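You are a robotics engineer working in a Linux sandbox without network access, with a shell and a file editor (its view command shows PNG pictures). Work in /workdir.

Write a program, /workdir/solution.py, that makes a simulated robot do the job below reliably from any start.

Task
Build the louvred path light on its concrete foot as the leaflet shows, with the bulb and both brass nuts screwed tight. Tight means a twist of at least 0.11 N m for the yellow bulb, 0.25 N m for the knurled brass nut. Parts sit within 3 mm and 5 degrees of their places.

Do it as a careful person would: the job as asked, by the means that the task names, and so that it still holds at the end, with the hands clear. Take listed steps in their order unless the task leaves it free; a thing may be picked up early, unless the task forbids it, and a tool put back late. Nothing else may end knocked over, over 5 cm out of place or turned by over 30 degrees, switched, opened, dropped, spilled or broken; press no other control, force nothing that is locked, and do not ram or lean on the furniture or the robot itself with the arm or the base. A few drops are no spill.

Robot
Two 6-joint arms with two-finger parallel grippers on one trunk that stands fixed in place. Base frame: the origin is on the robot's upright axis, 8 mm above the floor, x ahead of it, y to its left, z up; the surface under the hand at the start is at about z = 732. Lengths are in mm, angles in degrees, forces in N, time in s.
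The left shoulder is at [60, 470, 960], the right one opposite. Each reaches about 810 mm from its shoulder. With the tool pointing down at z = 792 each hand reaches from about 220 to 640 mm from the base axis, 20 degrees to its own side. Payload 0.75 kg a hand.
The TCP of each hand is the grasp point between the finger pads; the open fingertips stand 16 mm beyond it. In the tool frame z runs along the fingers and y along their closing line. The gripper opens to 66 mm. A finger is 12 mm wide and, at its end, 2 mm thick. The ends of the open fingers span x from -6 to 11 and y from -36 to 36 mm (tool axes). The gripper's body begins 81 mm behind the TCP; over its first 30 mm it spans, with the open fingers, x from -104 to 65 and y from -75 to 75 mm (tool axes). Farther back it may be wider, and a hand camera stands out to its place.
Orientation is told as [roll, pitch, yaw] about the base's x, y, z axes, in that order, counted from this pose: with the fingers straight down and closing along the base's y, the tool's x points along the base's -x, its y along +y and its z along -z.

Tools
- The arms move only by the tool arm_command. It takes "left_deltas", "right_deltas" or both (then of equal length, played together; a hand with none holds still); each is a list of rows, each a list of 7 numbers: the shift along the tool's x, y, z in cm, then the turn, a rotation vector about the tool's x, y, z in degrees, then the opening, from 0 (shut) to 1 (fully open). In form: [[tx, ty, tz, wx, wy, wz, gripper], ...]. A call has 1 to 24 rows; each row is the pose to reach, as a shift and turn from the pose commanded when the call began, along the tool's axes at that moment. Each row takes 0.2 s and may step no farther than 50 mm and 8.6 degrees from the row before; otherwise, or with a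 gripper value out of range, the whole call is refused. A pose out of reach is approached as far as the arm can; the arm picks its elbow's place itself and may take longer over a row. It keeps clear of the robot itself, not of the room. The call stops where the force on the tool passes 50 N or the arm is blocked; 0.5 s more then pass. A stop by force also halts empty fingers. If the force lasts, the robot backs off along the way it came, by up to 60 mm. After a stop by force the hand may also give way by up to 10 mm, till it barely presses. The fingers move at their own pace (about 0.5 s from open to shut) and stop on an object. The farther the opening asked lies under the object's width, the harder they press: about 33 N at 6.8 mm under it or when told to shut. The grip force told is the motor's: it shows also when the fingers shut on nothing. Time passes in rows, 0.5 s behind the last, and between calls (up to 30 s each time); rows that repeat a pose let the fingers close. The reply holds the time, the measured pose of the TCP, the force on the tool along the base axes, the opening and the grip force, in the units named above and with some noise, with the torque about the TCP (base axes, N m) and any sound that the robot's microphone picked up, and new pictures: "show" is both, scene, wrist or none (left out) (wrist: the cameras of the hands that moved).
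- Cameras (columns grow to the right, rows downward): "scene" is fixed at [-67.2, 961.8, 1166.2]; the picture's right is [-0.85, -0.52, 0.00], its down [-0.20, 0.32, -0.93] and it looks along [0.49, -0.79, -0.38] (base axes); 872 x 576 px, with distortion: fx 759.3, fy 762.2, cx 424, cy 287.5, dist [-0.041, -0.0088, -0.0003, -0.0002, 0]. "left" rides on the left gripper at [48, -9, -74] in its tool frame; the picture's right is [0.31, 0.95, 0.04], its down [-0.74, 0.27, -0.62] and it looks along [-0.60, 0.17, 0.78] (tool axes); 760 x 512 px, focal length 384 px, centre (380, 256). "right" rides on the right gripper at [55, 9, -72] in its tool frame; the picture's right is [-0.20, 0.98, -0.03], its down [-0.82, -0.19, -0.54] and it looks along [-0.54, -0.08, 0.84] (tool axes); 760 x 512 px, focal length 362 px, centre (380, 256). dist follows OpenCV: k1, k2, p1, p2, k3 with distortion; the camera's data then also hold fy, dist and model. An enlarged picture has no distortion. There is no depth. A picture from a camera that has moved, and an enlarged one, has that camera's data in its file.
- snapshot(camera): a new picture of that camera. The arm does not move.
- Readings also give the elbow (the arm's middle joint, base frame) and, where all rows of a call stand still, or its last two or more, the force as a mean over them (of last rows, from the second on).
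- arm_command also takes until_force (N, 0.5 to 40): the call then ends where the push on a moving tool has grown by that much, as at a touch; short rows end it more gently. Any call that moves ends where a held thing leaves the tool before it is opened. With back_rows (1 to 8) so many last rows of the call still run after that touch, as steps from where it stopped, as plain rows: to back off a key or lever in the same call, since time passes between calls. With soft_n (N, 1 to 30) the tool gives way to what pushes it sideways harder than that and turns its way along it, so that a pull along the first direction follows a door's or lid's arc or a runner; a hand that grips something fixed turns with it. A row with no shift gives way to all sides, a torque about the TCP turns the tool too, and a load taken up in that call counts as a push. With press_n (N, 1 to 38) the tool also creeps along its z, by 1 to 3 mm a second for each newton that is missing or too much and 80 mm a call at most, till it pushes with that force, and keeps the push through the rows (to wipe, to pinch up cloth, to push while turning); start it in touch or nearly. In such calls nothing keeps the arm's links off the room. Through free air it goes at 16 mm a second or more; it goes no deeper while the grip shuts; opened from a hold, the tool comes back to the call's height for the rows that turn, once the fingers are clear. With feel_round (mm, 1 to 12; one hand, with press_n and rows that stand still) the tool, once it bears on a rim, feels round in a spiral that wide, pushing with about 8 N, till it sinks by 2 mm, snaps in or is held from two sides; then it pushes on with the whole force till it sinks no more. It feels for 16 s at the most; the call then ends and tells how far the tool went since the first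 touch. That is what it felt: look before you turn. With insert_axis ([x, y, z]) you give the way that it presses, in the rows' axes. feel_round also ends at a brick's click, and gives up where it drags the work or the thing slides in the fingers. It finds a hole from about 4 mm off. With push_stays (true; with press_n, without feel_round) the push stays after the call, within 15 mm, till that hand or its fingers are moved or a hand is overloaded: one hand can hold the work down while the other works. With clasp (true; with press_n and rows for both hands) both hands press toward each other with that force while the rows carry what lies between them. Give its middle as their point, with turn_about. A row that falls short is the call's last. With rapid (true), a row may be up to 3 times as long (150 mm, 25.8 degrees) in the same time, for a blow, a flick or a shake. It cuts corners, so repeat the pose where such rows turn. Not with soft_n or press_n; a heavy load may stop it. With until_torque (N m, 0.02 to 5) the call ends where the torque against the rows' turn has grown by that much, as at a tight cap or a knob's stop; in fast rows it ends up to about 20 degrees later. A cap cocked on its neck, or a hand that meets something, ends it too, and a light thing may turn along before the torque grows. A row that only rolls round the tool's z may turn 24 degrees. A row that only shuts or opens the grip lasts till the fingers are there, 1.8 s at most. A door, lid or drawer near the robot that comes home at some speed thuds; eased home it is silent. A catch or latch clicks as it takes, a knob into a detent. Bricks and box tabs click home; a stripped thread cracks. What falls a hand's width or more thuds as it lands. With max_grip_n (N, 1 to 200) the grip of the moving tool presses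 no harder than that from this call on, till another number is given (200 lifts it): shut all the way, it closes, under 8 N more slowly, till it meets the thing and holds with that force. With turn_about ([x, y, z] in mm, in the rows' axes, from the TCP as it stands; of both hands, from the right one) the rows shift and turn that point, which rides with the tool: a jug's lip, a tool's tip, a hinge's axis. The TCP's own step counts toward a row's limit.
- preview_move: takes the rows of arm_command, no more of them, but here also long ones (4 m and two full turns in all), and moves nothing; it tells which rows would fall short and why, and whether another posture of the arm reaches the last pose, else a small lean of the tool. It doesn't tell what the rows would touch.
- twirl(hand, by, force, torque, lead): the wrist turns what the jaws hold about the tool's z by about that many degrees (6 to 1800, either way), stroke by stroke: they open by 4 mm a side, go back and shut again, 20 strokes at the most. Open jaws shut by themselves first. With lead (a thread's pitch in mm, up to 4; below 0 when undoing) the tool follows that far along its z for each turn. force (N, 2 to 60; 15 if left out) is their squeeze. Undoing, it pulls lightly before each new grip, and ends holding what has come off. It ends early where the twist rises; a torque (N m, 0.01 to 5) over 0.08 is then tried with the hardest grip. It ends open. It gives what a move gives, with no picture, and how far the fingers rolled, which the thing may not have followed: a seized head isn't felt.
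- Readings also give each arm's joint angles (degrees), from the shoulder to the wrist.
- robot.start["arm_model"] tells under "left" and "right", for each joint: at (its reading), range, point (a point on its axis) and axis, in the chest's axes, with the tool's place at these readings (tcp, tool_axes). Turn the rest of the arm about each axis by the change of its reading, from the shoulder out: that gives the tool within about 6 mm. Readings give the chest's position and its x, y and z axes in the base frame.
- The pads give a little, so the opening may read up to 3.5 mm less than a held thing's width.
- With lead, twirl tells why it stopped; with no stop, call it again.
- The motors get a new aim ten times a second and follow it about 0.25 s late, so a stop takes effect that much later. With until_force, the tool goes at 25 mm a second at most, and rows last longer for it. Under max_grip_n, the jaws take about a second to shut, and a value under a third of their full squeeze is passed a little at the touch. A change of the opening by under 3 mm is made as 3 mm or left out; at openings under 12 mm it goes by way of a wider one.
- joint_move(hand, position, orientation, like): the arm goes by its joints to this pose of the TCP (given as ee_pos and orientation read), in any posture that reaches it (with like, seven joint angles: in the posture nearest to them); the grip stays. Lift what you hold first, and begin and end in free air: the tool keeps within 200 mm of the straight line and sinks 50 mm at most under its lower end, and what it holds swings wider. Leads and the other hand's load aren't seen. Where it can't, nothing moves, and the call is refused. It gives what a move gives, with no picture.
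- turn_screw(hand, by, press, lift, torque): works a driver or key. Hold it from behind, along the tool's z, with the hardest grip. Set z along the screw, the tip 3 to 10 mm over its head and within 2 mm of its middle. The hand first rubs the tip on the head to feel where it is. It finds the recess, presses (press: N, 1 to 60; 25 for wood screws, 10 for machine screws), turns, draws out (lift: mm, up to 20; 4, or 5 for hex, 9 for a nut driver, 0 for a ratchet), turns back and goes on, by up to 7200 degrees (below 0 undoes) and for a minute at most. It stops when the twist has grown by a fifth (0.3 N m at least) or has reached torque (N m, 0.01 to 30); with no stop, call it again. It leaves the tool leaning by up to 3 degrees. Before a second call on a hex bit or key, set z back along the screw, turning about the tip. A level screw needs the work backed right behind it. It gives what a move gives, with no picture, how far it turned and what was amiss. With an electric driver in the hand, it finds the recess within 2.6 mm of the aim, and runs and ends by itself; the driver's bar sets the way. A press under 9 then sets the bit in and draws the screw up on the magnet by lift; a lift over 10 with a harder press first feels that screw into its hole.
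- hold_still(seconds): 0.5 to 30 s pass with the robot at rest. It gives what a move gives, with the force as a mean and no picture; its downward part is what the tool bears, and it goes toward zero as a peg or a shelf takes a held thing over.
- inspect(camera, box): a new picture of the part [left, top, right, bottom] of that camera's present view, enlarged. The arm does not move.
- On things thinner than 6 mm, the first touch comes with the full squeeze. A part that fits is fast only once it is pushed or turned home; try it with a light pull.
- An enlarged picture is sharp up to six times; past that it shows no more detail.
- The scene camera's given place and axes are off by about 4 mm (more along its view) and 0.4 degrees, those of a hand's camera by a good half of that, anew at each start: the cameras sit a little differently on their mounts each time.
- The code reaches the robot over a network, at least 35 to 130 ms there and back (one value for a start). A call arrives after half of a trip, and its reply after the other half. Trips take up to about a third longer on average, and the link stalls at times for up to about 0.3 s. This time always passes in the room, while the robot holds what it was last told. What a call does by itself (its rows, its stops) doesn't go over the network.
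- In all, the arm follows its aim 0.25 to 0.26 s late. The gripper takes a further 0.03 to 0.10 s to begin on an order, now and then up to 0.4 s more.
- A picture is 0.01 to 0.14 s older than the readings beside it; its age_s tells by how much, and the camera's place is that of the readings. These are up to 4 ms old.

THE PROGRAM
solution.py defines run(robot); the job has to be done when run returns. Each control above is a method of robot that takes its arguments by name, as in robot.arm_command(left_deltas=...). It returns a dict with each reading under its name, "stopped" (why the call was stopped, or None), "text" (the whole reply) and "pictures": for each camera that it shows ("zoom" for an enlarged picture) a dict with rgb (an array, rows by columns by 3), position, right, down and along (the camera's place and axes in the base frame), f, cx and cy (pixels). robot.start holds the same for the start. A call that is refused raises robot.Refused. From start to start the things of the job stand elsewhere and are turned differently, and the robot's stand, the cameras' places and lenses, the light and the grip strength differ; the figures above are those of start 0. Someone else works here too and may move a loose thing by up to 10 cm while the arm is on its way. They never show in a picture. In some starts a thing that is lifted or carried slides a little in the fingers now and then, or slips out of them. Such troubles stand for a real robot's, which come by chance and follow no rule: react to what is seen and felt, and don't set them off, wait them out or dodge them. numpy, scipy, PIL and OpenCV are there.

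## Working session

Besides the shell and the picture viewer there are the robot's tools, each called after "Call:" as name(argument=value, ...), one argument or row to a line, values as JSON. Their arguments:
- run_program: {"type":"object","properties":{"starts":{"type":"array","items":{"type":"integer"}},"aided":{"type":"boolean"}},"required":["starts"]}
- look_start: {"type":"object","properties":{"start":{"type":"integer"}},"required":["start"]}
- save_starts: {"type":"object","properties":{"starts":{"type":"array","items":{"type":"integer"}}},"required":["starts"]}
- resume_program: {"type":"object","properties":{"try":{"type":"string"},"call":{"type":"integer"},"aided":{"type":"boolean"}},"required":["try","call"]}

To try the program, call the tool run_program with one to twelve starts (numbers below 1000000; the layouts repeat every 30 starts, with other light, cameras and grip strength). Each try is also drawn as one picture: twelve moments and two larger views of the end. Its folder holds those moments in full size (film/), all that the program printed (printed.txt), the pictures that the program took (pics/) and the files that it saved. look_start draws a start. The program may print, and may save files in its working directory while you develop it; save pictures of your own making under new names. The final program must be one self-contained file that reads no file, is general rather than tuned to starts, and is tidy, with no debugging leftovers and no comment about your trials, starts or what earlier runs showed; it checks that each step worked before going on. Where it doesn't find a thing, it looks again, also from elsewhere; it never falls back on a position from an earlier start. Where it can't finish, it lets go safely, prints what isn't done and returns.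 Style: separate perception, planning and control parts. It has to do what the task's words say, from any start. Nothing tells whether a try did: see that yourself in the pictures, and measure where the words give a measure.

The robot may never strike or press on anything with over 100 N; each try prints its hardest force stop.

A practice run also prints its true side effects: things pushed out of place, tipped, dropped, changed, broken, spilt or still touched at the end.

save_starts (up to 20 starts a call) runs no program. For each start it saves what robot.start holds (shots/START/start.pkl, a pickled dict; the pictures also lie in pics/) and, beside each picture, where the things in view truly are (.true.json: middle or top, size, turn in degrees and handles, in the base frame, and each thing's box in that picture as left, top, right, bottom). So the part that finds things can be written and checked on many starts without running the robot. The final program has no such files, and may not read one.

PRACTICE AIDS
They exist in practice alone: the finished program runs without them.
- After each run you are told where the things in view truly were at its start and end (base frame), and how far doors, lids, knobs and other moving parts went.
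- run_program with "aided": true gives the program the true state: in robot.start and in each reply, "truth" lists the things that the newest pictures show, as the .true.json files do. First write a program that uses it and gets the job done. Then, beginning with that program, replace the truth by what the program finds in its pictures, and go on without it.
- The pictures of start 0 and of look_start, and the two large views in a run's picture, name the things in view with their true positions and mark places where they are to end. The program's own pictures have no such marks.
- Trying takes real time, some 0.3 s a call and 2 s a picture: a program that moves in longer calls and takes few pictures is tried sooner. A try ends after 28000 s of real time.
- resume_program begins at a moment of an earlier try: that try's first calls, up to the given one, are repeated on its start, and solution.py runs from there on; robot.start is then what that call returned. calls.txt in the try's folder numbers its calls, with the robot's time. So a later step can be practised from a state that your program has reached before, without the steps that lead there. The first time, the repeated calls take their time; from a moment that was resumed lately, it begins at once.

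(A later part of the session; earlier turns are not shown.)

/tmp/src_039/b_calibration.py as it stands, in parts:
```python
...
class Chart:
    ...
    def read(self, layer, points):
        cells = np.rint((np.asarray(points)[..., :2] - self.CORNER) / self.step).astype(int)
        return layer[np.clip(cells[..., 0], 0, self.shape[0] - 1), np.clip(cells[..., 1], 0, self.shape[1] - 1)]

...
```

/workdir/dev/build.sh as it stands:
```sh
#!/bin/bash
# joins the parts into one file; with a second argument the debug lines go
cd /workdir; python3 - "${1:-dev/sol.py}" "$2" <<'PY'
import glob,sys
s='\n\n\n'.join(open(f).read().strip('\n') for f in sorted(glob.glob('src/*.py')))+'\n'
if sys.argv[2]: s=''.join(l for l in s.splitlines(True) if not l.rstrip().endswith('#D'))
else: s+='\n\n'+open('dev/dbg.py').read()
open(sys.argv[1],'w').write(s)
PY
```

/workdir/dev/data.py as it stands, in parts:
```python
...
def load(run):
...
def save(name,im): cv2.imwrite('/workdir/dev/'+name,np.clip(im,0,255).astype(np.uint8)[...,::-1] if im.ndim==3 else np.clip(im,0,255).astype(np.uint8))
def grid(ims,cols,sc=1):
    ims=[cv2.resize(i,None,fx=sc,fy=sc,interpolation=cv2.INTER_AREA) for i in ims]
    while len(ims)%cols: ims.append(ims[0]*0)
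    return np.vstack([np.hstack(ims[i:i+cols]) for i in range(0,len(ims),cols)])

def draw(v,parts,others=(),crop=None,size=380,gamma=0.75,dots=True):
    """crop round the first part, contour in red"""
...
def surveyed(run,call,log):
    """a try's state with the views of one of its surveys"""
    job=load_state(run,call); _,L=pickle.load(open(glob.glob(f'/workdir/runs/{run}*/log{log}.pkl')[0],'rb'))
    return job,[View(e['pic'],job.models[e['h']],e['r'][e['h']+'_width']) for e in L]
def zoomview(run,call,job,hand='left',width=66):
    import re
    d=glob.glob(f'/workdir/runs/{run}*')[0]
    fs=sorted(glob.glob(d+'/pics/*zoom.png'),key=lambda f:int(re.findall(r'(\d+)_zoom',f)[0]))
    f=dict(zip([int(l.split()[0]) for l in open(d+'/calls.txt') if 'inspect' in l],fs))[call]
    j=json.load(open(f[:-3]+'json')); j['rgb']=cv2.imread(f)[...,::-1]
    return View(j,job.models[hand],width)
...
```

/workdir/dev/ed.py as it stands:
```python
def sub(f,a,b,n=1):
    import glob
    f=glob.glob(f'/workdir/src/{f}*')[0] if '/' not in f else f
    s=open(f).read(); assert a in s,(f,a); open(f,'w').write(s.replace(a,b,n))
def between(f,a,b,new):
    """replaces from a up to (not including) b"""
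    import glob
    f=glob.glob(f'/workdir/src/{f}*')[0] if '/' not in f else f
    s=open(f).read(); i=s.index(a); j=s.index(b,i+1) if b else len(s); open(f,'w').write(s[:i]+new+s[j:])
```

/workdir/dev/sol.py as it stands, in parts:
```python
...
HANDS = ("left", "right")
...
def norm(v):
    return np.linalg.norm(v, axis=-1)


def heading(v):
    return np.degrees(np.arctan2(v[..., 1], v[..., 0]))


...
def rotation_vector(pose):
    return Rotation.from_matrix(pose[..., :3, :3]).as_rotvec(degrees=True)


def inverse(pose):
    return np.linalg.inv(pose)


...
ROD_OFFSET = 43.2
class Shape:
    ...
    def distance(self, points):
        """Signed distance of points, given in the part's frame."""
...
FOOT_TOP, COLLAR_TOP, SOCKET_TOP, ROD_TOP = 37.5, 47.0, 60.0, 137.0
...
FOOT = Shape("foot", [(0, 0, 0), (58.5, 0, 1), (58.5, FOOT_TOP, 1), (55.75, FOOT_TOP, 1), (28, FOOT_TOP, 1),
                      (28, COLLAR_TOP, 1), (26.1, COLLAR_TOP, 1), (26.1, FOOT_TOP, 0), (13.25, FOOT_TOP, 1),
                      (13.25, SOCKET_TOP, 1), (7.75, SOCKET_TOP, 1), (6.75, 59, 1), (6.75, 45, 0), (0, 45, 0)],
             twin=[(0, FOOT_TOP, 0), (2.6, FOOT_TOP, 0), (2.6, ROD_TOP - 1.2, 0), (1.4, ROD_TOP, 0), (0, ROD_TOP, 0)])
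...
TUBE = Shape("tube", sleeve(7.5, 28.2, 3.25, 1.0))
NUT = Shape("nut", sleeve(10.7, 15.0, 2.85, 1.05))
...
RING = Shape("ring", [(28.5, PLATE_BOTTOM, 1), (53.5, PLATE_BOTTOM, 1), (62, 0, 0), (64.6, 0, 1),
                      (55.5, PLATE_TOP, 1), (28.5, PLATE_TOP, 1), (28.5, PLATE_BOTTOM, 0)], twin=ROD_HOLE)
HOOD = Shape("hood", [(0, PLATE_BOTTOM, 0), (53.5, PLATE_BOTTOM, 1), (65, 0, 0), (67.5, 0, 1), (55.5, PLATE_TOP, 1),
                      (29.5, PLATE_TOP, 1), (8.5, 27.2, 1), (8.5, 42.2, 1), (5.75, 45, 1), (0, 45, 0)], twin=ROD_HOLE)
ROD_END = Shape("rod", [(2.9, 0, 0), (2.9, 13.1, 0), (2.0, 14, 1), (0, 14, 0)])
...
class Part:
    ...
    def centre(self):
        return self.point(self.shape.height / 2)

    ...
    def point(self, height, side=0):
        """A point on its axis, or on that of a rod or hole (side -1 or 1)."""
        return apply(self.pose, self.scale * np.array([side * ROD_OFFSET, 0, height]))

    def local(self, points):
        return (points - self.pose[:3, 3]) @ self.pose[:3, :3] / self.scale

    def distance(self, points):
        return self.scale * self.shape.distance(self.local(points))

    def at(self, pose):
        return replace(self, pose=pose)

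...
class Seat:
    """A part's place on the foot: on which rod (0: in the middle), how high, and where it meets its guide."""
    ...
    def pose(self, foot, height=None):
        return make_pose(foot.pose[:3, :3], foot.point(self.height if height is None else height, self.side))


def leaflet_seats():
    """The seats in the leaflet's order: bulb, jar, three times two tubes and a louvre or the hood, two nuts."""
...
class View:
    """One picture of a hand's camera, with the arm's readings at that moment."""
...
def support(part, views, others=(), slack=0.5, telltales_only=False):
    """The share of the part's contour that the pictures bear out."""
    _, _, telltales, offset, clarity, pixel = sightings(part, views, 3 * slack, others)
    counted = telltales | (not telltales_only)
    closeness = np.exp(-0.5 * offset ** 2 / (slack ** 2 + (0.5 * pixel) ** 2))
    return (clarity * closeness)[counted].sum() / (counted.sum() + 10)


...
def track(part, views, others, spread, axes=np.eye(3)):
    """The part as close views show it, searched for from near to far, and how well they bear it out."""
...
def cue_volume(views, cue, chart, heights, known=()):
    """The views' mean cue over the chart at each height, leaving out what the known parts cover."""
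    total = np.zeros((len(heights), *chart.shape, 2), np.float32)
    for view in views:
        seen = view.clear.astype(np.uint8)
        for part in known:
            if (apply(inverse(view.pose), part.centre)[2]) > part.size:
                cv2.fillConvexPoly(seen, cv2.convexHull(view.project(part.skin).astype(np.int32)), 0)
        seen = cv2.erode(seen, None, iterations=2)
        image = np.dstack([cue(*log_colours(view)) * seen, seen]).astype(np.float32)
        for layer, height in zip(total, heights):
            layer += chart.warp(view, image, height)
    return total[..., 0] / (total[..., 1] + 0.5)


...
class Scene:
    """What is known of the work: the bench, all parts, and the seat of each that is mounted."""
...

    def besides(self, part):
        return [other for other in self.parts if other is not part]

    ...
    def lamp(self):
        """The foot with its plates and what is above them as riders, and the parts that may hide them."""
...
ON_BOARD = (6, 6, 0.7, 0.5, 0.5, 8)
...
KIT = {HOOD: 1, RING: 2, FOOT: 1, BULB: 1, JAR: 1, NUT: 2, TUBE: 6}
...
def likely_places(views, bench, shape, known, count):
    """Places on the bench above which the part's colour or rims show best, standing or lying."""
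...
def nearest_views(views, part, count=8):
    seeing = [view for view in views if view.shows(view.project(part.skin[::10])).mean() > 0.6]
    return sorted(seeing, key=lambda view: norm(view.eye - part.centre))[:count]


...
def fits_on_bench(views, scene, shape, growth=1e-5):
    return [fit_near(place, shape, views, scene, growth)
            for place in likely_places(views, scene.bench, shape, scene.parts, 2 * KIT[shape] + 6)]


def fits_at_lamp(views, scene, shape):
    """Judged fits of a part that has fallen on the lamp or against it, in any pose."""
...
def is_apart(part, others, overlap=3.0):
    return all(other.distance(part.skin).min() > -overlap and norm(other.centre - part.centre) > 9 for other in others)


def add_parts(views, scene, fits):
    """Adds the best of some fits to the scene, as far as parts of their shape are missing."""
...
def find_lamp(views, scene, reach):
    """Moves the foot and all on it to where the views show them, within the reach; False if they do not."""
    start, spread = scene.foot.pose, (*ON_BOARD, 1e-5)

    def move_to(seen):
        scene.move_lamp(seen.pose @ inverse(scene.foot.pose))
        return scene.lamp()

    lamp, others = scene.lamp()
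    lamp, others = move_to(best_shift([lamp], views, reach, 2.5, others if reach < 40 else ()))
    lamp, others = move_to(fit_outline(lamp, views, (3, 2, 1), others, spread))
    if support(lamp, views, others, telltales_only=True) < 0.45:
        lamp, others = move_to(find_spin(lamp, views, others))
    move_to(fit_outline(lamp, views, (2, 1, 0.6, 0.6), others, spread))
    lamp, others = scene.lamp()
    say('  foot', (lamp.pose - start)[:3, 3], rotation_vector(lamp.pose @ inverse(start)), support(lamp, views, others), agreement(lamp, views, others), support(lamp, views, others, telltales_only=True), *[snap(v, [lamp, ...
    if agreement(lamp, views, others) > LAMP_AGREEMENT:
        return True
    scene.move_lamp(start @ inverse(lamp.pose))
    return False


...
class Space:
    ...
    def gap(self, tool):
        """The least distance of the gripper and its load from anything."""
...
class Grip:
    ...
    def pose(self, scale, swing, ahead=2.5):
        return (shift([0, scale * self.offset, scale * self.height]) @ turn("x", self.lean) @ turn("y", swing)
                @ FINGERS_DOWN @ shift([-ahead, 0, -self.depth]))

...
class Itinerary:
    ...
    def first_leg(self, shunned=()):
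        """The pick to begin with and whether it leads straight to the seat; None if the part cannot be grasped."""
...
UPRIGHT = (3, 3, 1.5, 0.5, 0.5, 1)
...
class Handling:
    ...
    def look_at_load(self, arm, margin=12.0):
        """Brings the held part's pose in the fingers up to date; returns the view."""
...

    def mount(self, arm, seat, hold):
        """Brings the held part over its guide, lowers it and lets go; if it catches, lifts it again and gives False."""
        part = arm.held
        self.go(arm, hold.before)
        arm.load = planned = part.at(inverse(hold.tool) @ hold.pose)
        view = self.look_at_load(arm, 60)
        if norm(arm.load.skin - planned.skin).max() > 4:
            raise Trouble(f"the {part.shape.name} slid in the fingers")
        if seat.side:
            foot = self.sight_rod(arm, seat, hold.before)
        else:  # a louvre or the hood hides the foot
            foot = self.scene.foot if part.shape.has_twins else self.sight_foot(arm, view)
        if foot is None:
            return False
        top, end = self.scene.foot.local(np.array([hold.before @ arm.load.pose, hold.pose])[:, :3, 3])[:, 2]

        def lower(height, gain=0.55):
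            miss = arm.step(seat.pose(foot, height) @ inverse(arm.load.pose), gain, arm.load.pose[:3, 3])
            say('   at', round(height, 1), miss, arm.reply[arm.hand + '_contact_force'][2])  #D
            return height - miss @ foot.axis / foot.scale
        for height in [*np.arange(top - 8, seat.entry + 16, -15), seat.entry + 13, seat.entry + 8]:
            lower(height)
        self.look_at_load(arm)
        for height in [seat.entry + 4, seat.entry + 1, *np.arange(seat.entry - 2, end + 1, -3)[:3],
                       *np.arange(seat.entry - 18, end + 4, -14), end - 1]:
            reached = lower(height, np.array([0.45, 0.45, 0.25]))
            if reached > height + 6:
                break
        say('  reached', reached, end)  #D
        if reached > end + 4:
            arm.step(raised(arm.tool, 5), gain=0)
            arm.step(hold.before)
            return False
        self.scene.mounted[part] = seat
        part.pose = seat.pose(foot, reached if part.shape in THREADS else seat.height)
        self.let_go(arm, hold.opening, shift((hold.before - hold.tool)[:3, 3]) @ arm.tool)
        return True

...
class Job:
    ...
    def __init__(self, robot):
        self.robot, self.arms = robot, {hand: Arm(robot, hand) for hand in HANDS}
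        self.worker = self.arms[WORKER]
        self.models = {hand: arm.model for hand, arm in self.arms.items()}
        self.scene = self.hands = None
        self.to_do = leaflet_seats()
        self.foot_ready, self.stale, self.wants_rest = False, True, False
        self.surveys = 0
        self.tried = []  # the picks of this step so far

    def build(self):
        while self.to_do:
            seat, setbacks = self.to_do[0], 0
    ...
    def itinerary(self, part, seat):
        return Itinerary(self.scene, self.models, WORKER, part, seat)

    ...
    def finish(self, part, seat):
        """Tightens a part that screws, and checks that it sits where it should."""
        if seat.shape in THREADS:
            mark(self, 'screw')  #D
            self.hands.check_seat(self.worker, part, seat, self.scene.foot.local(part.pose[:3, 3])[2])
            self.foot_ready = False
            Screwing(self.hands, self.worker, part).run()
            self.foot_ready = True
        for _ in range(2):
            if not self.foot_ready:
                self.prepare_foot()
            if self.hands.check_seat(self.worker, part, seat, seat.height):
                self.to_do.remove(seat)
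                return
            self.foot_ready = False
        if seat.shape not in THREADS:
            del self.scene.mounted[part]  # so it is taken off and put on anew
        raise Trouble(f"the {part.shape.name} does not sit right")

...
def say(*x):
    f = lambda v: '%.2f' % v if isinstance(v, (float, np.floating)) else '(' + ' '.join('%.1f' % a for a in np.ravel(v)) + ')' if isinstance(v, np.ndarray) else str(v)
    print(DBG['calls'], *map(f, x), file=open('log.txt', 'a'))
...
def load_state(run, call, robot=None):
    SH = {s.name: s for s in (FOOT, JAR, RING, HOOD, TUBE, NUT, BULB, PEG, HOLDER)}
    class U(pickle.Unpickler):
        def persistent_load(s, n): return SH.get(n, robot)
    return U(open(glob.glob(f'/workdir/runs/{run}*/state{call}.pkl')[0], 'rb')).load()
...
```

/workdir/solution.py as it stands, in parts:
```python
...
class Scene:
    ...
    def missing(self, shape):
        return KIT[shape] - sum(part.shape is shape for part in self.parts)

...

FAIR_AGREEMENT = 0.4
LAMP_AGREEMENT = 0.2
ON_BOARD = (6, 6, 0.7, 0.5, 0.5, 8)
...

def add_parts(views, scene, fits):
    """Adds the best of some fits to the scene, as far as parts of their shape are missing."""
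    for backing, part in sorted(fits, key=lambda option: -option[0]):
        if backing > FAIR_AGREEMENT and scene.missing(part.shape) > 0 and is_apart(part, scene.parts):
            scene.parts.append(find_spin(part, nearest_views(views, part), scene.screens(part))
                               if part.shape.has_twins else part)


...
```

```bash
cd /workdir; dev/build.sh; cd dev; cat > t2.py <<'E'
from data import *
sol.say=lambda *x: print(*x)
sol.snap=lambda *a,**k:''
job=load_state('053_start31',72); sc=job.scene
print([(p.shape.name,p.centre.round()) for p in sc.parts], sc.bench.top, sc.bench.scale)
R='054_start31'
foot=sc.foot; print(foot.pose, heading(foot.pose[:3,0]))
seats=leaflet_seats()
def setup(n):
    sc.mounted={}
    sc.parts=[p for p in sc.parts if p.shape in (FOOT,HOOD,NUT)]
    for s in seats[:n]:
        p=Part(s.shape,s.pose(foot),foot.scale); sc.parts.append(p); sc.mounted[p]=s
setup(2)
V=[zoomview(R,c,job) for c in (314,316)]
find_lamp(V,sc,70); find_lamp(V,sc,35); print(foot.pose[:3,3],heading(foot.pose[:3,0]),foot.axis)
ims=[draw(v,[foot],size=450) for v in V]
for cs,side in (((332,334),-1),((371,373),1),((435,437),-1),((473,475),1)):
  for sd in (-1,1):
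    end=Part(ROD_END,Seat(TUBE,sd,0,0).pose(foot,ROD_TOP-14),foot.scale)
    W=[zoomview(R,c,job,width=15) for c in cs]
    seen,b=track(end,W,[],UPRIGHT); 
    if b>.3: print(cs,sd,seen.point(14),seen.point(14)-end.point(14),b)
setup(7)
pickle.dump(foot.pose,open('fp.pkl','wb'))
for c in (408,411,509,512,564,567):
    v=zoomview(R,c,job,width=40)
    ring=Part(RING,seats[7].pose(foot,seats[7].entry+(22 if c in (408,509,564) else 8)),foot.scale)
    seen,b=track(ring,[v],[],(5,5,5,5,5,5))
    print(c,b,foot.local(seen.pose[:3,3]),rotation_vector(inverse(foot.pose)@seen.pose),[foot.local(seen.point(14,s))-[s*ROD_OFFSET,0,0] for s in (-1,1)], support(seen,[v],telltales_only=True))
    ims.append(draw(v,[seen],size=450))
save('m.png',grid(ims,4))
E
python3 t2.py
```

```text
[('hood', array([591.,   4., 774.])), ('ring', array([542., 485., 760.])), ('ring', array([342., 453., 759.])), ('foot', array([438., 189., 822.])), ('bulb', array([438., 189., 833.])), ('jar', array([582., 322., 796.])), ('nut', array([485., -58., 758.])), ('nut', array([383., 101., 758.])), ('tube', array([346., 279., 766.])), ('tube', array([ 418., -151.,  765.])), ('tube', array([433., -98., 765.])), ('tube', array([ 575., -116.,  766.])), ('tube', array([655., 153., 766.])), ('tube', array([538., 128., 765.]))] 750.9660016177806 1.0377423686059577
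[[ -0.15  -0.99  -0.   437.96]
 [  0.99  -0.15   0.   188.8 ]
 [ -0.    -0.     1.   750.6 ]
 [  0.     0.     0.     1.  ]] 98.860440295207
  foot [-12.11   3.83   0.39] [ -0.03   0.01 -16.55] 0.6760716503279066 0.6120228520146123 0.7038978262471064  
  foot [-0.    0.01  0.01] [ 0.01 -0.   -0.  ] 0.6757554621251783 0.6123194659197772 0.7028117048143713  
[425.84 192.64 751.  ] 82.31286184322313 [0. 0. 1.]
(332, 334) -1 [420.11 148.54 892.79] [ 0.25  0.27 -0.39] 0.8308858672739245
(371, 373) 1 [431.49 237.2  892.31] [-0.36  0.07 -0.83] 0.750076190048757
(435, 437) -1 [420.86 146.69 892.52] [ 1.   -1.59 -0.67] 0.8081389093947211
(473, 475) 1 [432.29 233.81 892.78] [ 0.43 -3.32 -0.36] 0.7896703426178902
408 0.741001678250615 [ -0.84   1.82 144.63] [ 0.    0.12 -0.  ] [array([ -0.81,   1.82, 158.72]), array([ -0.81,   1.82, 158.54])] 0.6174952851373029
411 0.7607894069134699 [ -0.96   0.33 129.87] [-0.13  0.06  0.11] [array([ -0.95,   0.27, 143.92]), array([ -0.95,   0.44, 143.83])] 0.6160821663607352
509 0.6900266280604523 [ -0.78   1.2  144.42] [ 0.08  0.1  -0.12] [array([ -0.75,   1.27, 158.5 ]), array([ -0.75,   1.09, 158.34])] 0.5761137373739675
512 0.6641974240575362 [ -0.79   0.12 130.28] [0.31 0.18 0.17] [array([ -0.74,  -0.08, 144.42]), array([ -0.74,   0.17, 144.14])] 0.4618640153026968
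564 0.6938042185983145 [ -0.8    0.37 143.72] [-0.6   0.19 -2.59] [array([ -0.7 ,   2.47, 157.86]), array([ -0.79,  -1.43, 157.59])] 0.5307203912963098
567 0.698314262424024 [ -0.96  -0.36 129.99] [-0.55  0.34 -2.65] [array([ -0.83,   1.77, 144.23]), array([ -0.92,  -2.22, 143.74])] 0.5390219815321236
```

```bash
cd /workdir/dev; cat > t3.py <<'E'
exec(open('t2.py').read().split('setup(2)')[0])
foot.pose=pickle.load(open('fp.pkl','rb')); setup(7)
ims=[]
for cs in ((547,549),(602,604),(688,690)):
    V=[zoomview(R,c,job) for c in cs]
    find_lamp(V,sc,35); print(cs,foot.pose[:3,3],heading(foot.pose[:3,0]),foot.axis, foot.point(ROD_TOP,-1),foot.point(ROD_TOP,1))
    ims+=[draw(v,[sc.lamp()[0]],size=450) for v in V]
    for sd in (-1,1):
        end=Part(ROD_END,Seat(TUBE,sd,0,0).pose(foot,ROD_TOP-14),foot.scale)
        seen,b=track(end,V,[],UPRIGHT); print(sd,seen.point(14),b)
save('m.png',grid(ims,3))
import re
def sv(a,b):
    out=[]
    for f in sorted(glob.glob(f'/workdir/runs/{R}/pics/*.png')):
        n,h=re.findall(r'(\d+)_(\w+).png',f)[0]
        if a<=int(n)<=b and h in HANDS:
            j=json.load(open(f[:-3]+'json')); j['rgb']=cv2.imread(f)[...,::-1]; out.append(View(j,job.models[h],66))
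    return out
V=sv(723,739)
print(likely_places(V,sc.bench,RING,sc.parts,10))
for a,p in fits_on_bench(V,sc,RING): print(round(a,2),p.centre,p.axis,is_apart(p,sc.parts))
E
python3 t3.py
```

```text
[('hood', array([591.,   4., 774.])), ('ring', array([542., 485., 760.])), ('ring', array([342., 453., 759.])), ('foot', array([438., 189., 822.])), ('bulb', array([438., 189., 833.])), ('jar', array([582., 322., 796.])), ('nut', array([485., -58., 758.])), ('nut', array([383., 101., 758.])), ('tube', array([346., 279., 766.])), ('tube', array([ 418., -151.,  765.])), ('tube', array([433., -98., 765.])), ('tube', array([ 575., -116.,  766.])), ('tube', array([655., 153., 766.])), ('tube', array([538., 128., 765.]))] 750.9660016177806 1.0377423686059577
[[ -0.15  -0.99  -0.   437.96]
 [  0.99  -0.15   0.   188.8 ]
 [ -0.    -0.     1.   750.6 ]
 [  0.     0.     0.     1.  ]] 98.860440295207
  foot [ 1.39 -3.37  0.12] [-0.15 -0.58 -1.98] 0.27120335846069243 0.1710109781598513 0.23137895304423484  
(547, 549) [425.84 192.64 751.  ] 82.31286184322313 [0. 0. 1.] [419.86 148.27 893.19] [431.86 237.13 893.15]
-1 [411.43 152.79 892.61] 0.3904146863296246
1 [433.08 233.85 891.75] 0.6357263876218407
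  foot [ 0.54 -3.39 -0.16] [0.03 0.25 0.28] 0.27518563039857136 0.15829197098227107 0.2355952499134994  
(602, 604) [425.84 192.64 751.  ] 82.31286184322313 [0. 0. 1.] [419.86 148.27 893.19] [431.86 237.13 893.15]
-1 [411.96 153.22 893.05] 0.3940568360068532
1 [432.39 232.99 892.8 ] 0.6440725332322063
  foot [ 1.21 -3.01 -0.43] [ 0.29 -0.29  0.49] 0.5940040352978065 0.46870973375108504 0.6517766671641237  
(688, 690) [427.06 189.63 750.56] 82.79915424301002 [-0. -0.  1.] [420.74 144.48 892.49] [431.98 233.43 892.97]
-1 [420.89 144.76 892.72] 0.7059022075859215
1 [432.75 233.66 893.71] 0.7522940287174107
[array([586.  ,   2.  , 750.97]), array([426.  , 192.  , 750.97]), array([ 778.  , -216.  ,  739.24]), array([666.  , 318.  , 739.24]), array([520.  , 704.  , 739.24]), array([644.  , 454.  , 739.24]), array([792.  , -66.  , 739.24]), array([ 334.  , -332.  ,  739.24]), array([264.  , 314.  , 739.24]), array([222.  , 632.  , 739.24])]
0.36 [591.89  -0.19 759.39] [ 0. -0.  1.] True
0.11 [431.99 190.65 767.78] [-0.13 -0.04  0.99] False
0.05 [ 765.49 -195.79  768.07] [-0.2  -0.28 -0.94] True
0.1 [666.02 298.   766.19] [-0.34 -0.07 -0.94] True
0.16 [539.24 668.37 767.2 ] [-0.18 -0.29 -0.94] True
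0.06 [623.91 453.6  777.36] [-0.19 -0.27 -0.94] True
0.2 [786.15 -43.14 746.96] [-0.01  0.   -1.  ] True
0.08 [ 371.02 -346.4   747.6 ] [-0.05  0.02 -1.  ] True
0.05 [233.75 317.26 769.13] [ 0.02 -0.13  0.99] True
0.01 [188.23 646.83 770.03] [-0.21 -0.24  0.95] True
```

```bash
cd /workdir/dev; cat ed.py; python3 - <<'E'
from ed import *
sub('d_finding','''    return total[..., 0] / (total[..., 1] + 0.5)
''','''    usual = np.divide(*total.mean((0, 1, 2), np.float64))
    return (total[..., 0] + 0.5 * float(usual)) / (total[..., 1] + 0.5)
''')
E
cd ..; dev/build.sh; cd dev; cat > t3.py <<'E'
exec(open('t2.py').read().split('setup(2)')[0])
foot.pose=pickle.load(open('fp.pkl','rb')); setup(7)
import re,copy
def sv(a,b):
    out=[]
    for f in sorted(glob.glob(f'/workdir/runs/{R}/pics/*.png')):
        n,h=re.findall(r'(\d+)_(\w+).png',f)[0]
        if a<=int(n)<=b and h in HANDS:
            j=json.load(open(f[:-3]+'json')); j['rgb']=cv2.imread(f)[...,::-1]; out.append(View(j,job.models[h],66))
    return out
if __name__=='__main__':
  for a,b in ((574,590),(632,648),(658,674),(683,699),(723,739)):
    V=sv(a,b); print(a)
    find_lamp(nearest_views(V, sc.foot, 4), sc, 110)
    for f in (fits_on_bench,fits_at_lamp):
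        for a,p in sorted(f(V,sc,RING),key=lambda x:-x[0])[:3]: print(f.__name__,round(a,2),p.centre,p.axis,is_apart(p,sc.parts),[(o.shape.name,o.distance(p.skin).min().round(1)) for o in sc.parts if o.distance(p.skin).min()<0])
E
python3 t3.py | tail -n +6; nproc
```

```text
def sub(f,a,b,n=1):
    import glob
    f=glob.glob(f'/workdir/src/{f}*')[0] if '/' not in f else f
    s=open(f).read(); assert a in s,(f,a); open(f,'w').write(s.replace(a,b,n))
def between(f,a,b,new):
    """replaces from a up to (not including) b"""
    import glob
    f=glob.glob(f'/workdir/src/{f}*')[0] if '/' not in f else f
    s=open(f).read(); i=s.index(a); j=s.index(b,i+1) if b else len(s); open(f,'w').write(s[:i]+new+s[j:])
574
  foot [ 0.72 -3.34 -0.15] [0.12 0.19 0.74] 0.32139933876237975 0.23483084136364507 0.2838605301899165  
fits_on_bench 0.36 [591.78  -0.17 759.22] [ 0. -0.  1.] True [('hood', np.float64(-2.4))]
fits_on_bench 0.22 [ 699.09 -156.06  782.07] [0.27 0.28 0.92] True []
fits_on_bench 0.16 [748.8  153.53 767.84] [-0.36 -0.04 -0.93] True []
fits_at_lamp 0.58 [423.47 190.34 866.19] [-0.24  0.42  0.88] True [('foot', np.float64(-0.5)), ('jar', np.float64(-1.6)), ('tube', np.float64(-0.3))]
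fits_at_lamp 0.25 [419.79 197.87 880.39] [ 0.24 -0.44 -0.87] True [('foot', np.float64(-1.0)), ('jar', np.float64(-0.7))]
fits_at_lamp 0.15 [423.07 182.53 806.62] [-0.2  -0.31  0.93] True [('foot', np.float64(-1.8)), ('jar', np.float64(-2.3)), ('tube', np.float64(-2.1)), ('ring', np.float64(-1.5)), ('tube', np.float64(-2.1))]
632
  foot [ 0.11  0.03 -0.52] [ 0.13  0.06 -0.05] 0.2701735178325036 0.16974617075697285 0.25567175064393427  
fits_on_bench 0.4 [591.74  -0.35 759.39] [ 0. -0.  1.] True [('hood', np.float64(-2.3))]
fits_on_bench 0.18 [748.87 154.17 768.07] [-0.36 -0.02 -0.93] True []
fits_on_bench 0.18 [667.89 -75.09 768.01] [-0.34 -0.07 -0.94] True [('hood', np.float64(-1.0))]
fits_at_lamp 0.59 [423.67 190.37 866.22] [-0.22  0.42  0.88] True [('foot', np.float64(-0.5)), ('jar', np.float64(-1.8)), ('tube', np.float64(-0.5))]
fits_at_lamp 0.21 [429.13 203.51 864.37] [ 0.22 -0.37 -0.9 ] True [('foot', np.float64(-1.6)), ('jar', np.float64(-2.3)), ('tube', np.float64(-2.1))]
fits_at_lamp 0.19 [433.05 193.67 858.51] [ 0.18 -0.52 -0.84] True [('foot', np.float64(-1.3)), ('jar', np.float64(-2.3)), ('ring', np.float64(-1.3)), ('tube', np.float64(-2.1))]
658
  foot [-0.13 -0.24 -0.18] [0.03 0.12 0.06] 0.3055407247028642 0.2013920483321701 0.312825092122644  
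fits_on_bench 0.43 [591.77  -0.02 759.37] [-0. -0.  1.] True [('hood', np.float64(-2.3))]
fits_on_bench 0.17 [745.75  49.06 771.77] [0.36 0.05 0.93] True []
fits_on_bench 0.14 [705.47 -77.48 767.91] [-0.34 -0.08 -0.94] True []
fits_at_lamp 0.6 [423.83 190.25 866.32] [-0.21  0.42  0.88] True [('foot', np.float64(-0.5)), ('jar', np.float64(-1.4))]
fits_at_lamp 0.21 [422.41 196.5  875.81] [ 0.22 -0.36 -0.91] True [('foot', np.float64(-1.6)), ('jar', np.float64(-1.9)), ('tube', np.float64(-0.5))]
fits_at_lamp 0.21 [426.7  189.25 795.19] [-0.  0. -1.] False [('foot', np.float64(-3.4))]
683
  foot [-0.06 -0.05  0.52] [-0.03 -0.04 -0.37] 0.2978736739516229 0.23713195487244487 0.26322405551701883  
fits_on_bench 0.35 [591.83  -0.18 759.33] [0. 0. 1.] True [('hood', np.float64(-2.4))]
fits_on_bench 0.21 [783.68 -45.28 747.28] [-0.01 -0.02 -1.  ] True []
fits_on_bench 0.19 [748.94 153.14 767.79] [-0.37 -0.03 -0.93] True []
fits_at_lamp 0.56 [423.78 190.41 866.19] [-0.22  0.42  0.88] True [('foot', np.float64(-0.5)), ('jar', np.float64(-1.8)), ('tube', np.float64(-0.3))]
fits_at_lamp 0.2 [426.35 189.41 794.34] [-0.02 -0.   -1.  ] False [('foot', np.float64(-5.2))]
fits_at_lamp 0.19 [429.18 188.21 857.58] [-0.2   0.55  0.81] True [('foot', np.float64(-0.8)), ('jar', np.float64(-2.1)), ('tube', np.float64(-2.1)), ('ring', np.float64(-1.3)), ('tube', np.float64(-2.1))]
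723
  foot [ 0.3   0.19 -0.24] [-0.12 -0.45 -0.48] 0.5952756031409686 0.5008365235449983 0.6477706830576051  
fits_on_bench 0.65 [509.99 311.59 759.64] [ 0. -0.  1.] True []
fits_on_bench 0.35 [591.75  -0.15 759.45] [ 0. -0.  1.] True [('hood', np.float64(-2.2))]
fits_on_bench 0.17 [647.92 -77.24 768.07] [-0.33 -0.04 -0.94] True [('hood', np.float64(-1.4))]
fits_at_lamp 0.2 [426.65 189.52 795.22] [-0.    0.01 -1.  ] False [('foot', np.float64(-3.9))]
fits_at_lamp 0.17 [510.97 239.34 829.95] [-0.6  -0.06 -0.8 ] True []
fits_at_lamp 0.16 [426.66 177.88 835.85] [ 0.15  0.68 -0.72] True [('foot', np.float64(-1.3)), ('jar', np.float64(-2.3)), ('tube', np.float64(-2.1)), ('ring', np.float64(-1.3))]
2
```

```bash
cd /workdir/dev; for f in ../runs/05[0-3]*/log.txt; do awk '/ load /{n=$3} /reached/{if(n=="ring"||n=="hood") printf "%s %s/%s; ", n,$3,$4}' $f; echo; done; cat > t4.py <<'E'
exec(open('t3.py').read().split("if __name__")[0])
sc.station=foot.pose
for (a,b),cs in (((574,590),(547,549)),((632,648),(602,604)),((658,674),(626,628)),((683,699),(650,652))):
    setup(7)
    V=sv(a,b); print(a)
    find_lamp(nearest_views(V, sc.foot, 4), sc, 110)
    add_parts(V,sc,fits_at_lamp(V,sc,RING)); ring=sc.parts[-1]
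    find_lamp([zoomview(R,c,job) for c in cs],sc,35); print(foot.pose[:3,3],heading(foot.pose[:3,0]))
    c,p,d=job.itinerary(ring,seats[7]).first_leg(); print(c,p and p.grip,d, [foot.local(ring.point(15,s)) for s in (-1,1)])
E
python3 t4.py | tail -n +6
```

```text
ring 115.22/116.50; ring 114.45/115.00; hood 113.58/113.70; 

ring 115.81/118.00; ring 116.42/118.00; hood 113.63/113.70; 

ring 115.70/116.50; ring 113.35/115.00; hood 112.94/113.70; 
ring 114.50/116.50; ring 117.28/118.00; hood 113.22/113.70; 
ring 115.67/116.50; 
ring 116.78/118.00; 
ring 116.62/118.00; ring 116.72/118.00; hood 113.55/113.70; 

ring 115.86/116.50; ring 116.73/118.00; hood 112.74/113.70; 
ring 117.25/118.00; ring 117.15/118.00; hood 113.18/113.70; 

ring 115.53/116.50; ring 115.90/116.50; hood 114.33/113.70; 
ring 118.02/118.00; ring 113.39/115.00; hood 113.91/113.70; 
574
  foot [ 0.72 -3.34 -0.15] [0.12 0.19 0.74] 0.32139933876237975 0.23483084136364507 0.2838605301899165  
found ring[423. 190. 866.]0.9:0.58 ring[420. 198. 880.]-0.9:0.25
  foot [ 0.41  0.29 -0.18] [ 0.21 -0.27 -0.59] 0.47663106556113227 0.3246317138671875 0.41977183420807823  
[426.98 189.59 750.66] 82.4613049568461
1.4142726240713857 Grip(height=8.4, width=39.0, depth=12.0, swings=(0, 40), offset=46.5, lean=-20.0, spreads=False, cost=0.0) True [array([-36.35,  10.75, 132.99]), array([ 43.25,  -0.19, 101.21])]
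632
  foot [-0.27 -0.26 -0.36] [-0.08  0.31  0.51] 0.2699823217867122 0.1732756659249279 0.25470448806325163  
found ring[424. 190. 866.]0.9:0.59 ring[424. 186. 861.]0.8:0.25
  foot [-0.58 -0.31  0.11] [-0.28  0.34  0.11] 0.47241264318590004 0.30629350250842524 0.42414371786535576  
[426.4  189.28 750.78] 82.57353489852193
1.4149169462561952 Grip(height=8.4, width=39.0, depth=12.0, swings=(0, 40), offset=46.5, lean=-20.0, spreads=False, cost=0.0) True [array([-36.5 ,  10.36, 133.05]), array([ 43.04,  -0.21, 101.02])]
658
  foot [ 0.04 -0.22 -0.11] [0.09 0.05 0.54] 0.30539634352724365 0.20127820691933254 0.31295390348035174  
found ring[424. 190. 866.]0.9:0.60 ring[422. 196. 876.]-0.9:0.21
  foot [-0.65  0.56  0.77] [ 0.06  0.11 -0.15] 0.48296490410113746 0.3494160165899827 0.4411546581555536  
[425.79 189.62 751.44] 82.96449329994958
1.764151334873258 Grip(height=8.4, width=39.0, depth=12.0, swings=(0, 40), offset=46.5, lean=-20.0, spreads=False, cost=0.0) True [array([-36.51,   9.83, 132.66]), array([ 42.92,  -0.66, 100.31])]
683
  foot [ 0.59 -0.58 -0.15] [-0.04 -0.16 -0.24] 0.29794223579690116 0.23201785929062788 0.26528235159123675  
found ring[424. 190. 866.]0.9:0.57 ring[426. 189. 794.]-1.0:0.20
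  foot [ 0.27  0.58 -0.64] [ 0.14 -0.16 -0.32] 0.4888755895308076 0.3332787901163101 0.445212172588018  
[426.65 189.61 750.65] 82.40683182605993
1.4294676910183326 Grip(height=8.4, width=39.0, depth=12.0, swings=(0, 40), offset=46.5, lean=-20.0, spreads=False, cost=0.0) True [array([-36.26,   9.94, 133.27]), array([ 43.26,  -0.14, 101.  ])]
```

```bash
cd /workdir/dev; python3 - <<'E'
from ed import *
sub('i_job','''            self.tried = []
            while seat in self.to_do:
''','''            self.tried = []
            self.foot_ready &= not seat.shape.has_twins  # once held, a louvre or the hood hides the lamp
            while seat in self.to_do:
''')
sub('d_finding','''    start, spread = scene.foot.pose, (*ON_BOARD, 1e-5)

''','''    start, spread = scene.foot.pose, (*ON_BOARD, 1e-5)
    for part, seat in scene.mounted.items():
        part.pose = seat.pose(scene.foot, scene.height_of(part))

''')
sub('d_finding','''    def besides(self, part):
''','''    def height_of(self, part, side=0):
        """How high a part is on the lamp: in its middle, or at the hole for one rod."""
        return self.foot.local(part.point(0, side))[2]

    def besides(self, part):
''')
sub('i_job','self.scene.foot.local(part.pose[:3, 3])[2])','self.scene.height_of(part))')
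sub('d_finding','''    return all(other.distance(part.skin).min() > -overlap and norm(other.centre - part.centre) > 9 for other in others)
''','''    """Whether a part neither reaches into one of the others nor shares much of its surface."""
    gaps = [other.distance(part.skin) for other in others]
    return (all(gap.min() > -overlap and (gap < 1).mean() < 0.4 for gap in gaps)
            and all(norm(other.centre - part.centre) > 9 for other in others))
''')
sub('h_handling','''        else:  # a louvre or the hood hides the foot
''','''        else:
''')
sub('h_handling','''        say('  reached', reached, end)  #D
        if reached > end + 4:
''','''        say('  reached', reached, end)  #D
        if reached > end + 4 or part.shape.has_twins and not self.on_both_rods(arm, seat):
''')
sub('h_handling','''    def mount(self, arm, seat, hold):
''','''    def on_both_rods(self, arm, seat):
        """Whether the rods have entered both holes of the held part, which tips in the fingers if one has not."""
        plate = arm.held.at(self.look_at_load(arm).tool @ arm.load.pose)
        say('  holes', *[self.scene.height_of(plate, side) - seat.entry for side in (-1, 1)])  #D
        return all(self.scene.height_of(plate, side) < seat.entry - 2.5 for side in (-1, 1))

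    def mount(self, arm, seat, hold):
''')
E
cd ..; dev/build.sh; cd dev; cat > reg.py <<'E'
from data import *
sol.say=lambda *x: None
sol.snap=lambda *a,**k:''
for run in sys.argv[1:]:
    d=glob.glob(f'/workdir/runs/{run}')[0]
    n=min(int(f.split('state')[1][:-4]) for f in glob.glob(d+'/state*.pkl'))
    job,V=surveyed(run+'/',n,'') if 0 else (load_state(run,n),None)
    _,L=pickle.load(open(d+'/log.pkl','rb')); V=[View(e['pic'],job.models[e['h']],e['r'][e['h']+'_width']) for e in L]
    old=job.scene; sc=Scene(old.bench,[]); out=[]
    for shape in KIT:
        fits=fits_on_bench(V,sc,shape); add_parts(V,sc,fits)
        good=[(i,a) for i,(a,p) in enumerate(fits) if any(o.shape is shape and norm(o.centre-p.centre)<4 for o in old.parts)]
        bad=max([a for a,p in fits if not any(o.shape is shape and norm(o.centre-p.centre)<12 for o in old.parts) and is_apart(p,old.parts)],default=0)
        out.append(f'{shape.name} r{max([i for i,a in good],default=-1)} {min([a for i,a in good],default=0):.2f}/{bad:.2f}')
    print(run,n,len(old.parts),len(sc.parts),'MISS',[o.shape.name for o in old.parts if not any(o.shape is p.shape and norm(o.centre-p.centre)<4 for p in sc.parts)],*out,flush=True)
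E
ls -d ../runs/0{4,5}*/log.pkl | cut -d/ -f3 | tr '\n' ' '
```

```text
041_start9 042_start10 042_start11 042_start2 042_start3 042_start4 042_start6 048_start10 050_start12 050_start13 050_start14 050_start15 050_start16 050_start17 050_start18 050_start19 050_start2 050_start4 051_start12 051_start13 051_start14 051_start15 051_start17 051_start19 051_start2 052_start2 053_start13 053_start15 053_start16 053_start18 053_start31 053_start34 053_start40 
```

```bash
cd /workdir/dev; export OMP_NUM_THREADS=1 OPENBLAS_NUM_THREADS=1; (timeout 560 python3 reg.py 041_start9 042_start10 042_start11 042_start3 042_start6 050_start12 050_start14 050_start17 > r1.txt 2>&1 &) ; timeout 560 python3 reg.py 050_start19 050_start2 050_start4 053_start13 053_start15 053_start16 053_start18 053_start31 053_start34 053_start40 > r2.txt 2>&1; cat r1.txt r2.txt
```

```text
Traceback (most recent call last):
  File "/workdir/dev/reg.py", line 7, in <module>
    job,V=surveyed(run+'/',n,'') if 0 else (load_state(run,n),None)
                                            ~~~~~~~~~~^^^^^^^
  File "/workdir/dev/sol.py", line 2646, in load_state
    return U(open(glob.glob(f'/workdir/runs/{run}*/state{call}.pkl')[0], 'rb')).load()
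           ~~~~~~~~~~~~~~~~~~~~~~~~~~~~~~~~~~~~~~~~~~~~~~~~~~~~~~~~~~~~~~~~~~~~~~~~~^^
EOFError: Ran out of input
```

```bash
cd /workdir/dev; tail -n 20 r1.txt r2.txt | cut -c1-220; ls -la ../runs/050_start19/state* | head -3; pgrep -a python
```

```text
==> r1.txt <==
041_start9 419 14 7 MISS ['ring', 'ring', 'foot', 'bulb', 'jar', 'tube', 'tube', 'tube', 'tube'] hood r0 0.60/0.08 ring r-1 0.00/0.15 foot r-1 0.00/0.06 bulb r-1 0.00/0.17 jar r-1 0.00/0.22 nut r1 0.75/0.36 tube r1 0.71/
042_start10 18 14 14 MISS [] hood r0 0.58/0.18 ring r2 0.67/0.15 foot r0 0.61/0.10 bulb r8 0.66/0.18 jar r0 0.54/0.25 nut r1 0.71/0.19 tube r20 0.73/0.44

==> r2.txt <==
Traceback (most recent call last):
  File "/workdir/dev/reg.py", line 7, in <module>
    job,V=surveyed(run+'/',n,'') if 0 else (load_state(run,n),None)
                                            ~~~~~~~~~~^^^^^^^
  File "/workdir/dev/sol.py", line 2646, in load_state
    return U(open(glob.glob(f'/workdir/runs/{run}*/state{call}.pkl')[0], 'rb')).load()
           ~~~~~~~~~~~~~~~~~~~~~~~~~~~~~~~~~~~~~~~~~~~~~~~~~~~~~~~~~~~~~~~~~~~~~~~~~^^
EOFError: Ran out of input
-rw-r--r-- 1 agent agent 0 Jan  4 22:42 ../runs/050_start19/state18.pkl
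```

```bash
cd /workdir/dev; export OMP_NUM_THREADS=1 OPENBLAS_NUM_THREADS=1; timeout 560 python3 reg.py 051_start19 051_start2 051_start12 051_start14 051_start17 053_start13 053_start15 053_start16 053_start18 053_start31 053_start34 053_start40 > r2.txt 2>&1; grep MISS r1.txt r2.txt | cut -c8-
```

```text
041_start9 419 14 7 MISS ['ring', 'ring', 'foot', 'bulb', 'jar', 'tube', 'tube', 'tube', 'tube'] hood r0 0.60/0.08 ring r-1 0.00/0.15 foot r-1 0.00/0.06 bulb r-1 0.00/0.17 jar r-1 0.00/0.22 nut r1 0.75/0.36 tube r1 0.71/0.43
042_start10 18 14 14 MISS [] hood r0 0.58/0.18 ring r2 0.67/0.15 foot r0 0.61/0.10 bulb r8 0.66/0.18 jar r0 0.54/0.25 nut r1 0.71/0.19 tube r20 0.73/0.44
042_start11 18 14 14 MISS [] hood r0 0.62/0.08 ring r1 0.71/0.21 foot r0 0.64/0.11 bulb r0 0.71/0.22 jar r0 0.57/0.15 nut r1 0.69/0.35 tube r5 0.74/0.44
042_start3 18 14 14 MISS [] hood r0 0.63/0.25 ring r3 0.64/0.16 foot r0 0.61/0.15 bulb r8 0.62/0.05 jar r0 0.55/0.28 nut r1 0.72/0.28 tube r24 0.63/0.44
042_start6 18 14 14 MISS [] hood r0 0.57/0.07 ring r2 0.63/0.08 foot r0 0.64/0.09 bulb r0 0.66/0.14 jar r0 0.55/0.20 nut r1 0.70/0.27 tube r27 0.68/0.27
051_start19 18 14 14 MISS [] hood r0 0.52/0.33 ring r2 0.67/0.17 foot r0 0.66/0.12 bulb r8 0.70/0.04 jar r0 0.49/0.22 nut r1 0.70/0.18 tube r5 0.70/0.37
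051_start2 18 14 14 MISS [] hood r0 0.65/0.19 ring r1 0.65/0.18 foot r0 0.63/0.12 bulb r0 0.66/0.11 jar r0 0.54/0.25 nut r1 0.71/0.35 tube r19 0.74/0.38
051_start12 18 14 14 MISS [] hood r0 0.58/0.20 ring r1 0.68/0.19 foot r0 0.59/0.11 bulb r1 0.62/0.27 jar r1 0.58/0.22 nut r2 0.75/0.35 tube r21 0.75/0.45
051_start14 18 14 14 MISS [] hood r0 0.62/0.20 ring r2 0.66/0.14 foot r0 0.57/0.13 bulb r8 0.64/0.25 jar r0 0.53/0.26 nut r1 0.69/0.34 tube r6 0.58/0.41
051_start17 18 14 14 MISS [] hood r0 0.60/0.33 ring r1 0.70/0.13 foot r0 0.81/0.14 bulb r0 0.70/0.17 jar r0 0.57/0.15 nut r1 0.75/0.18 tube r5 0.68/0.43
053_start13 18 14 14 MISS [] hood r0 0.62/0.26 ring r1 0.73/0.26 foot r0 0.62/0.16 bulb r0 0.70/0.19 jar r8 0.59/0.26 nut r1 0.57/0.35 tube r27 0.55/0.39
```

```bash
cd /workdir/dev; python3 - <<'E'
from ed import *
sub('d_finding','''FAIR_AGREEMENT = 0.4
''','''GOOD_AGREEMENT = 0.5
FAIR_AGREEMENT = 0.4
''')
sub('d_finding','def add_parts(views, scene, fits):','def add_parts(views, scene, fits, least=FAIR_AGREEMENT):')
sub('d_finding','if backing > FAIR_AGREEMENT and scene.missing','if backing > least and scene.missing')
between('d_finding','''    for shape in KIT:
        if scene.missing(shape) > 0:
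            add_parts(views, scene, fits_on_bench''',None,'''    fits = {}
    for shape in filter(scene.missing, KIT):
        fits[shape] = fits_on_bench(views, scene, shape)
        add_parts(views, scene, fits[shape], GOOD_AGREEMENT)
    for shape in filter(scene.missing, KIT):
        add_parts(views, scene, fits[shape] + ([] if scene.missing(FOOT) else fits_at_lamp(views, scene, shape)))
''')
sub('d_finding','''        return KIT[shape] - sum(part.shape is shape for part in self.parts)''','''        return max(KIT[shape] - sum(part.shape is shape for part in self.parts), 0)''')
sub('d_finding','scene.missing(part.shape) > 0 and','scene.missing(part.shape) and')
E
cd ..; dev/use; cat solution.py
```

```text
import sys; sys.path.insert(0,'/workdir/dev')
import sol
def run(robot): sol.run(robot)
```

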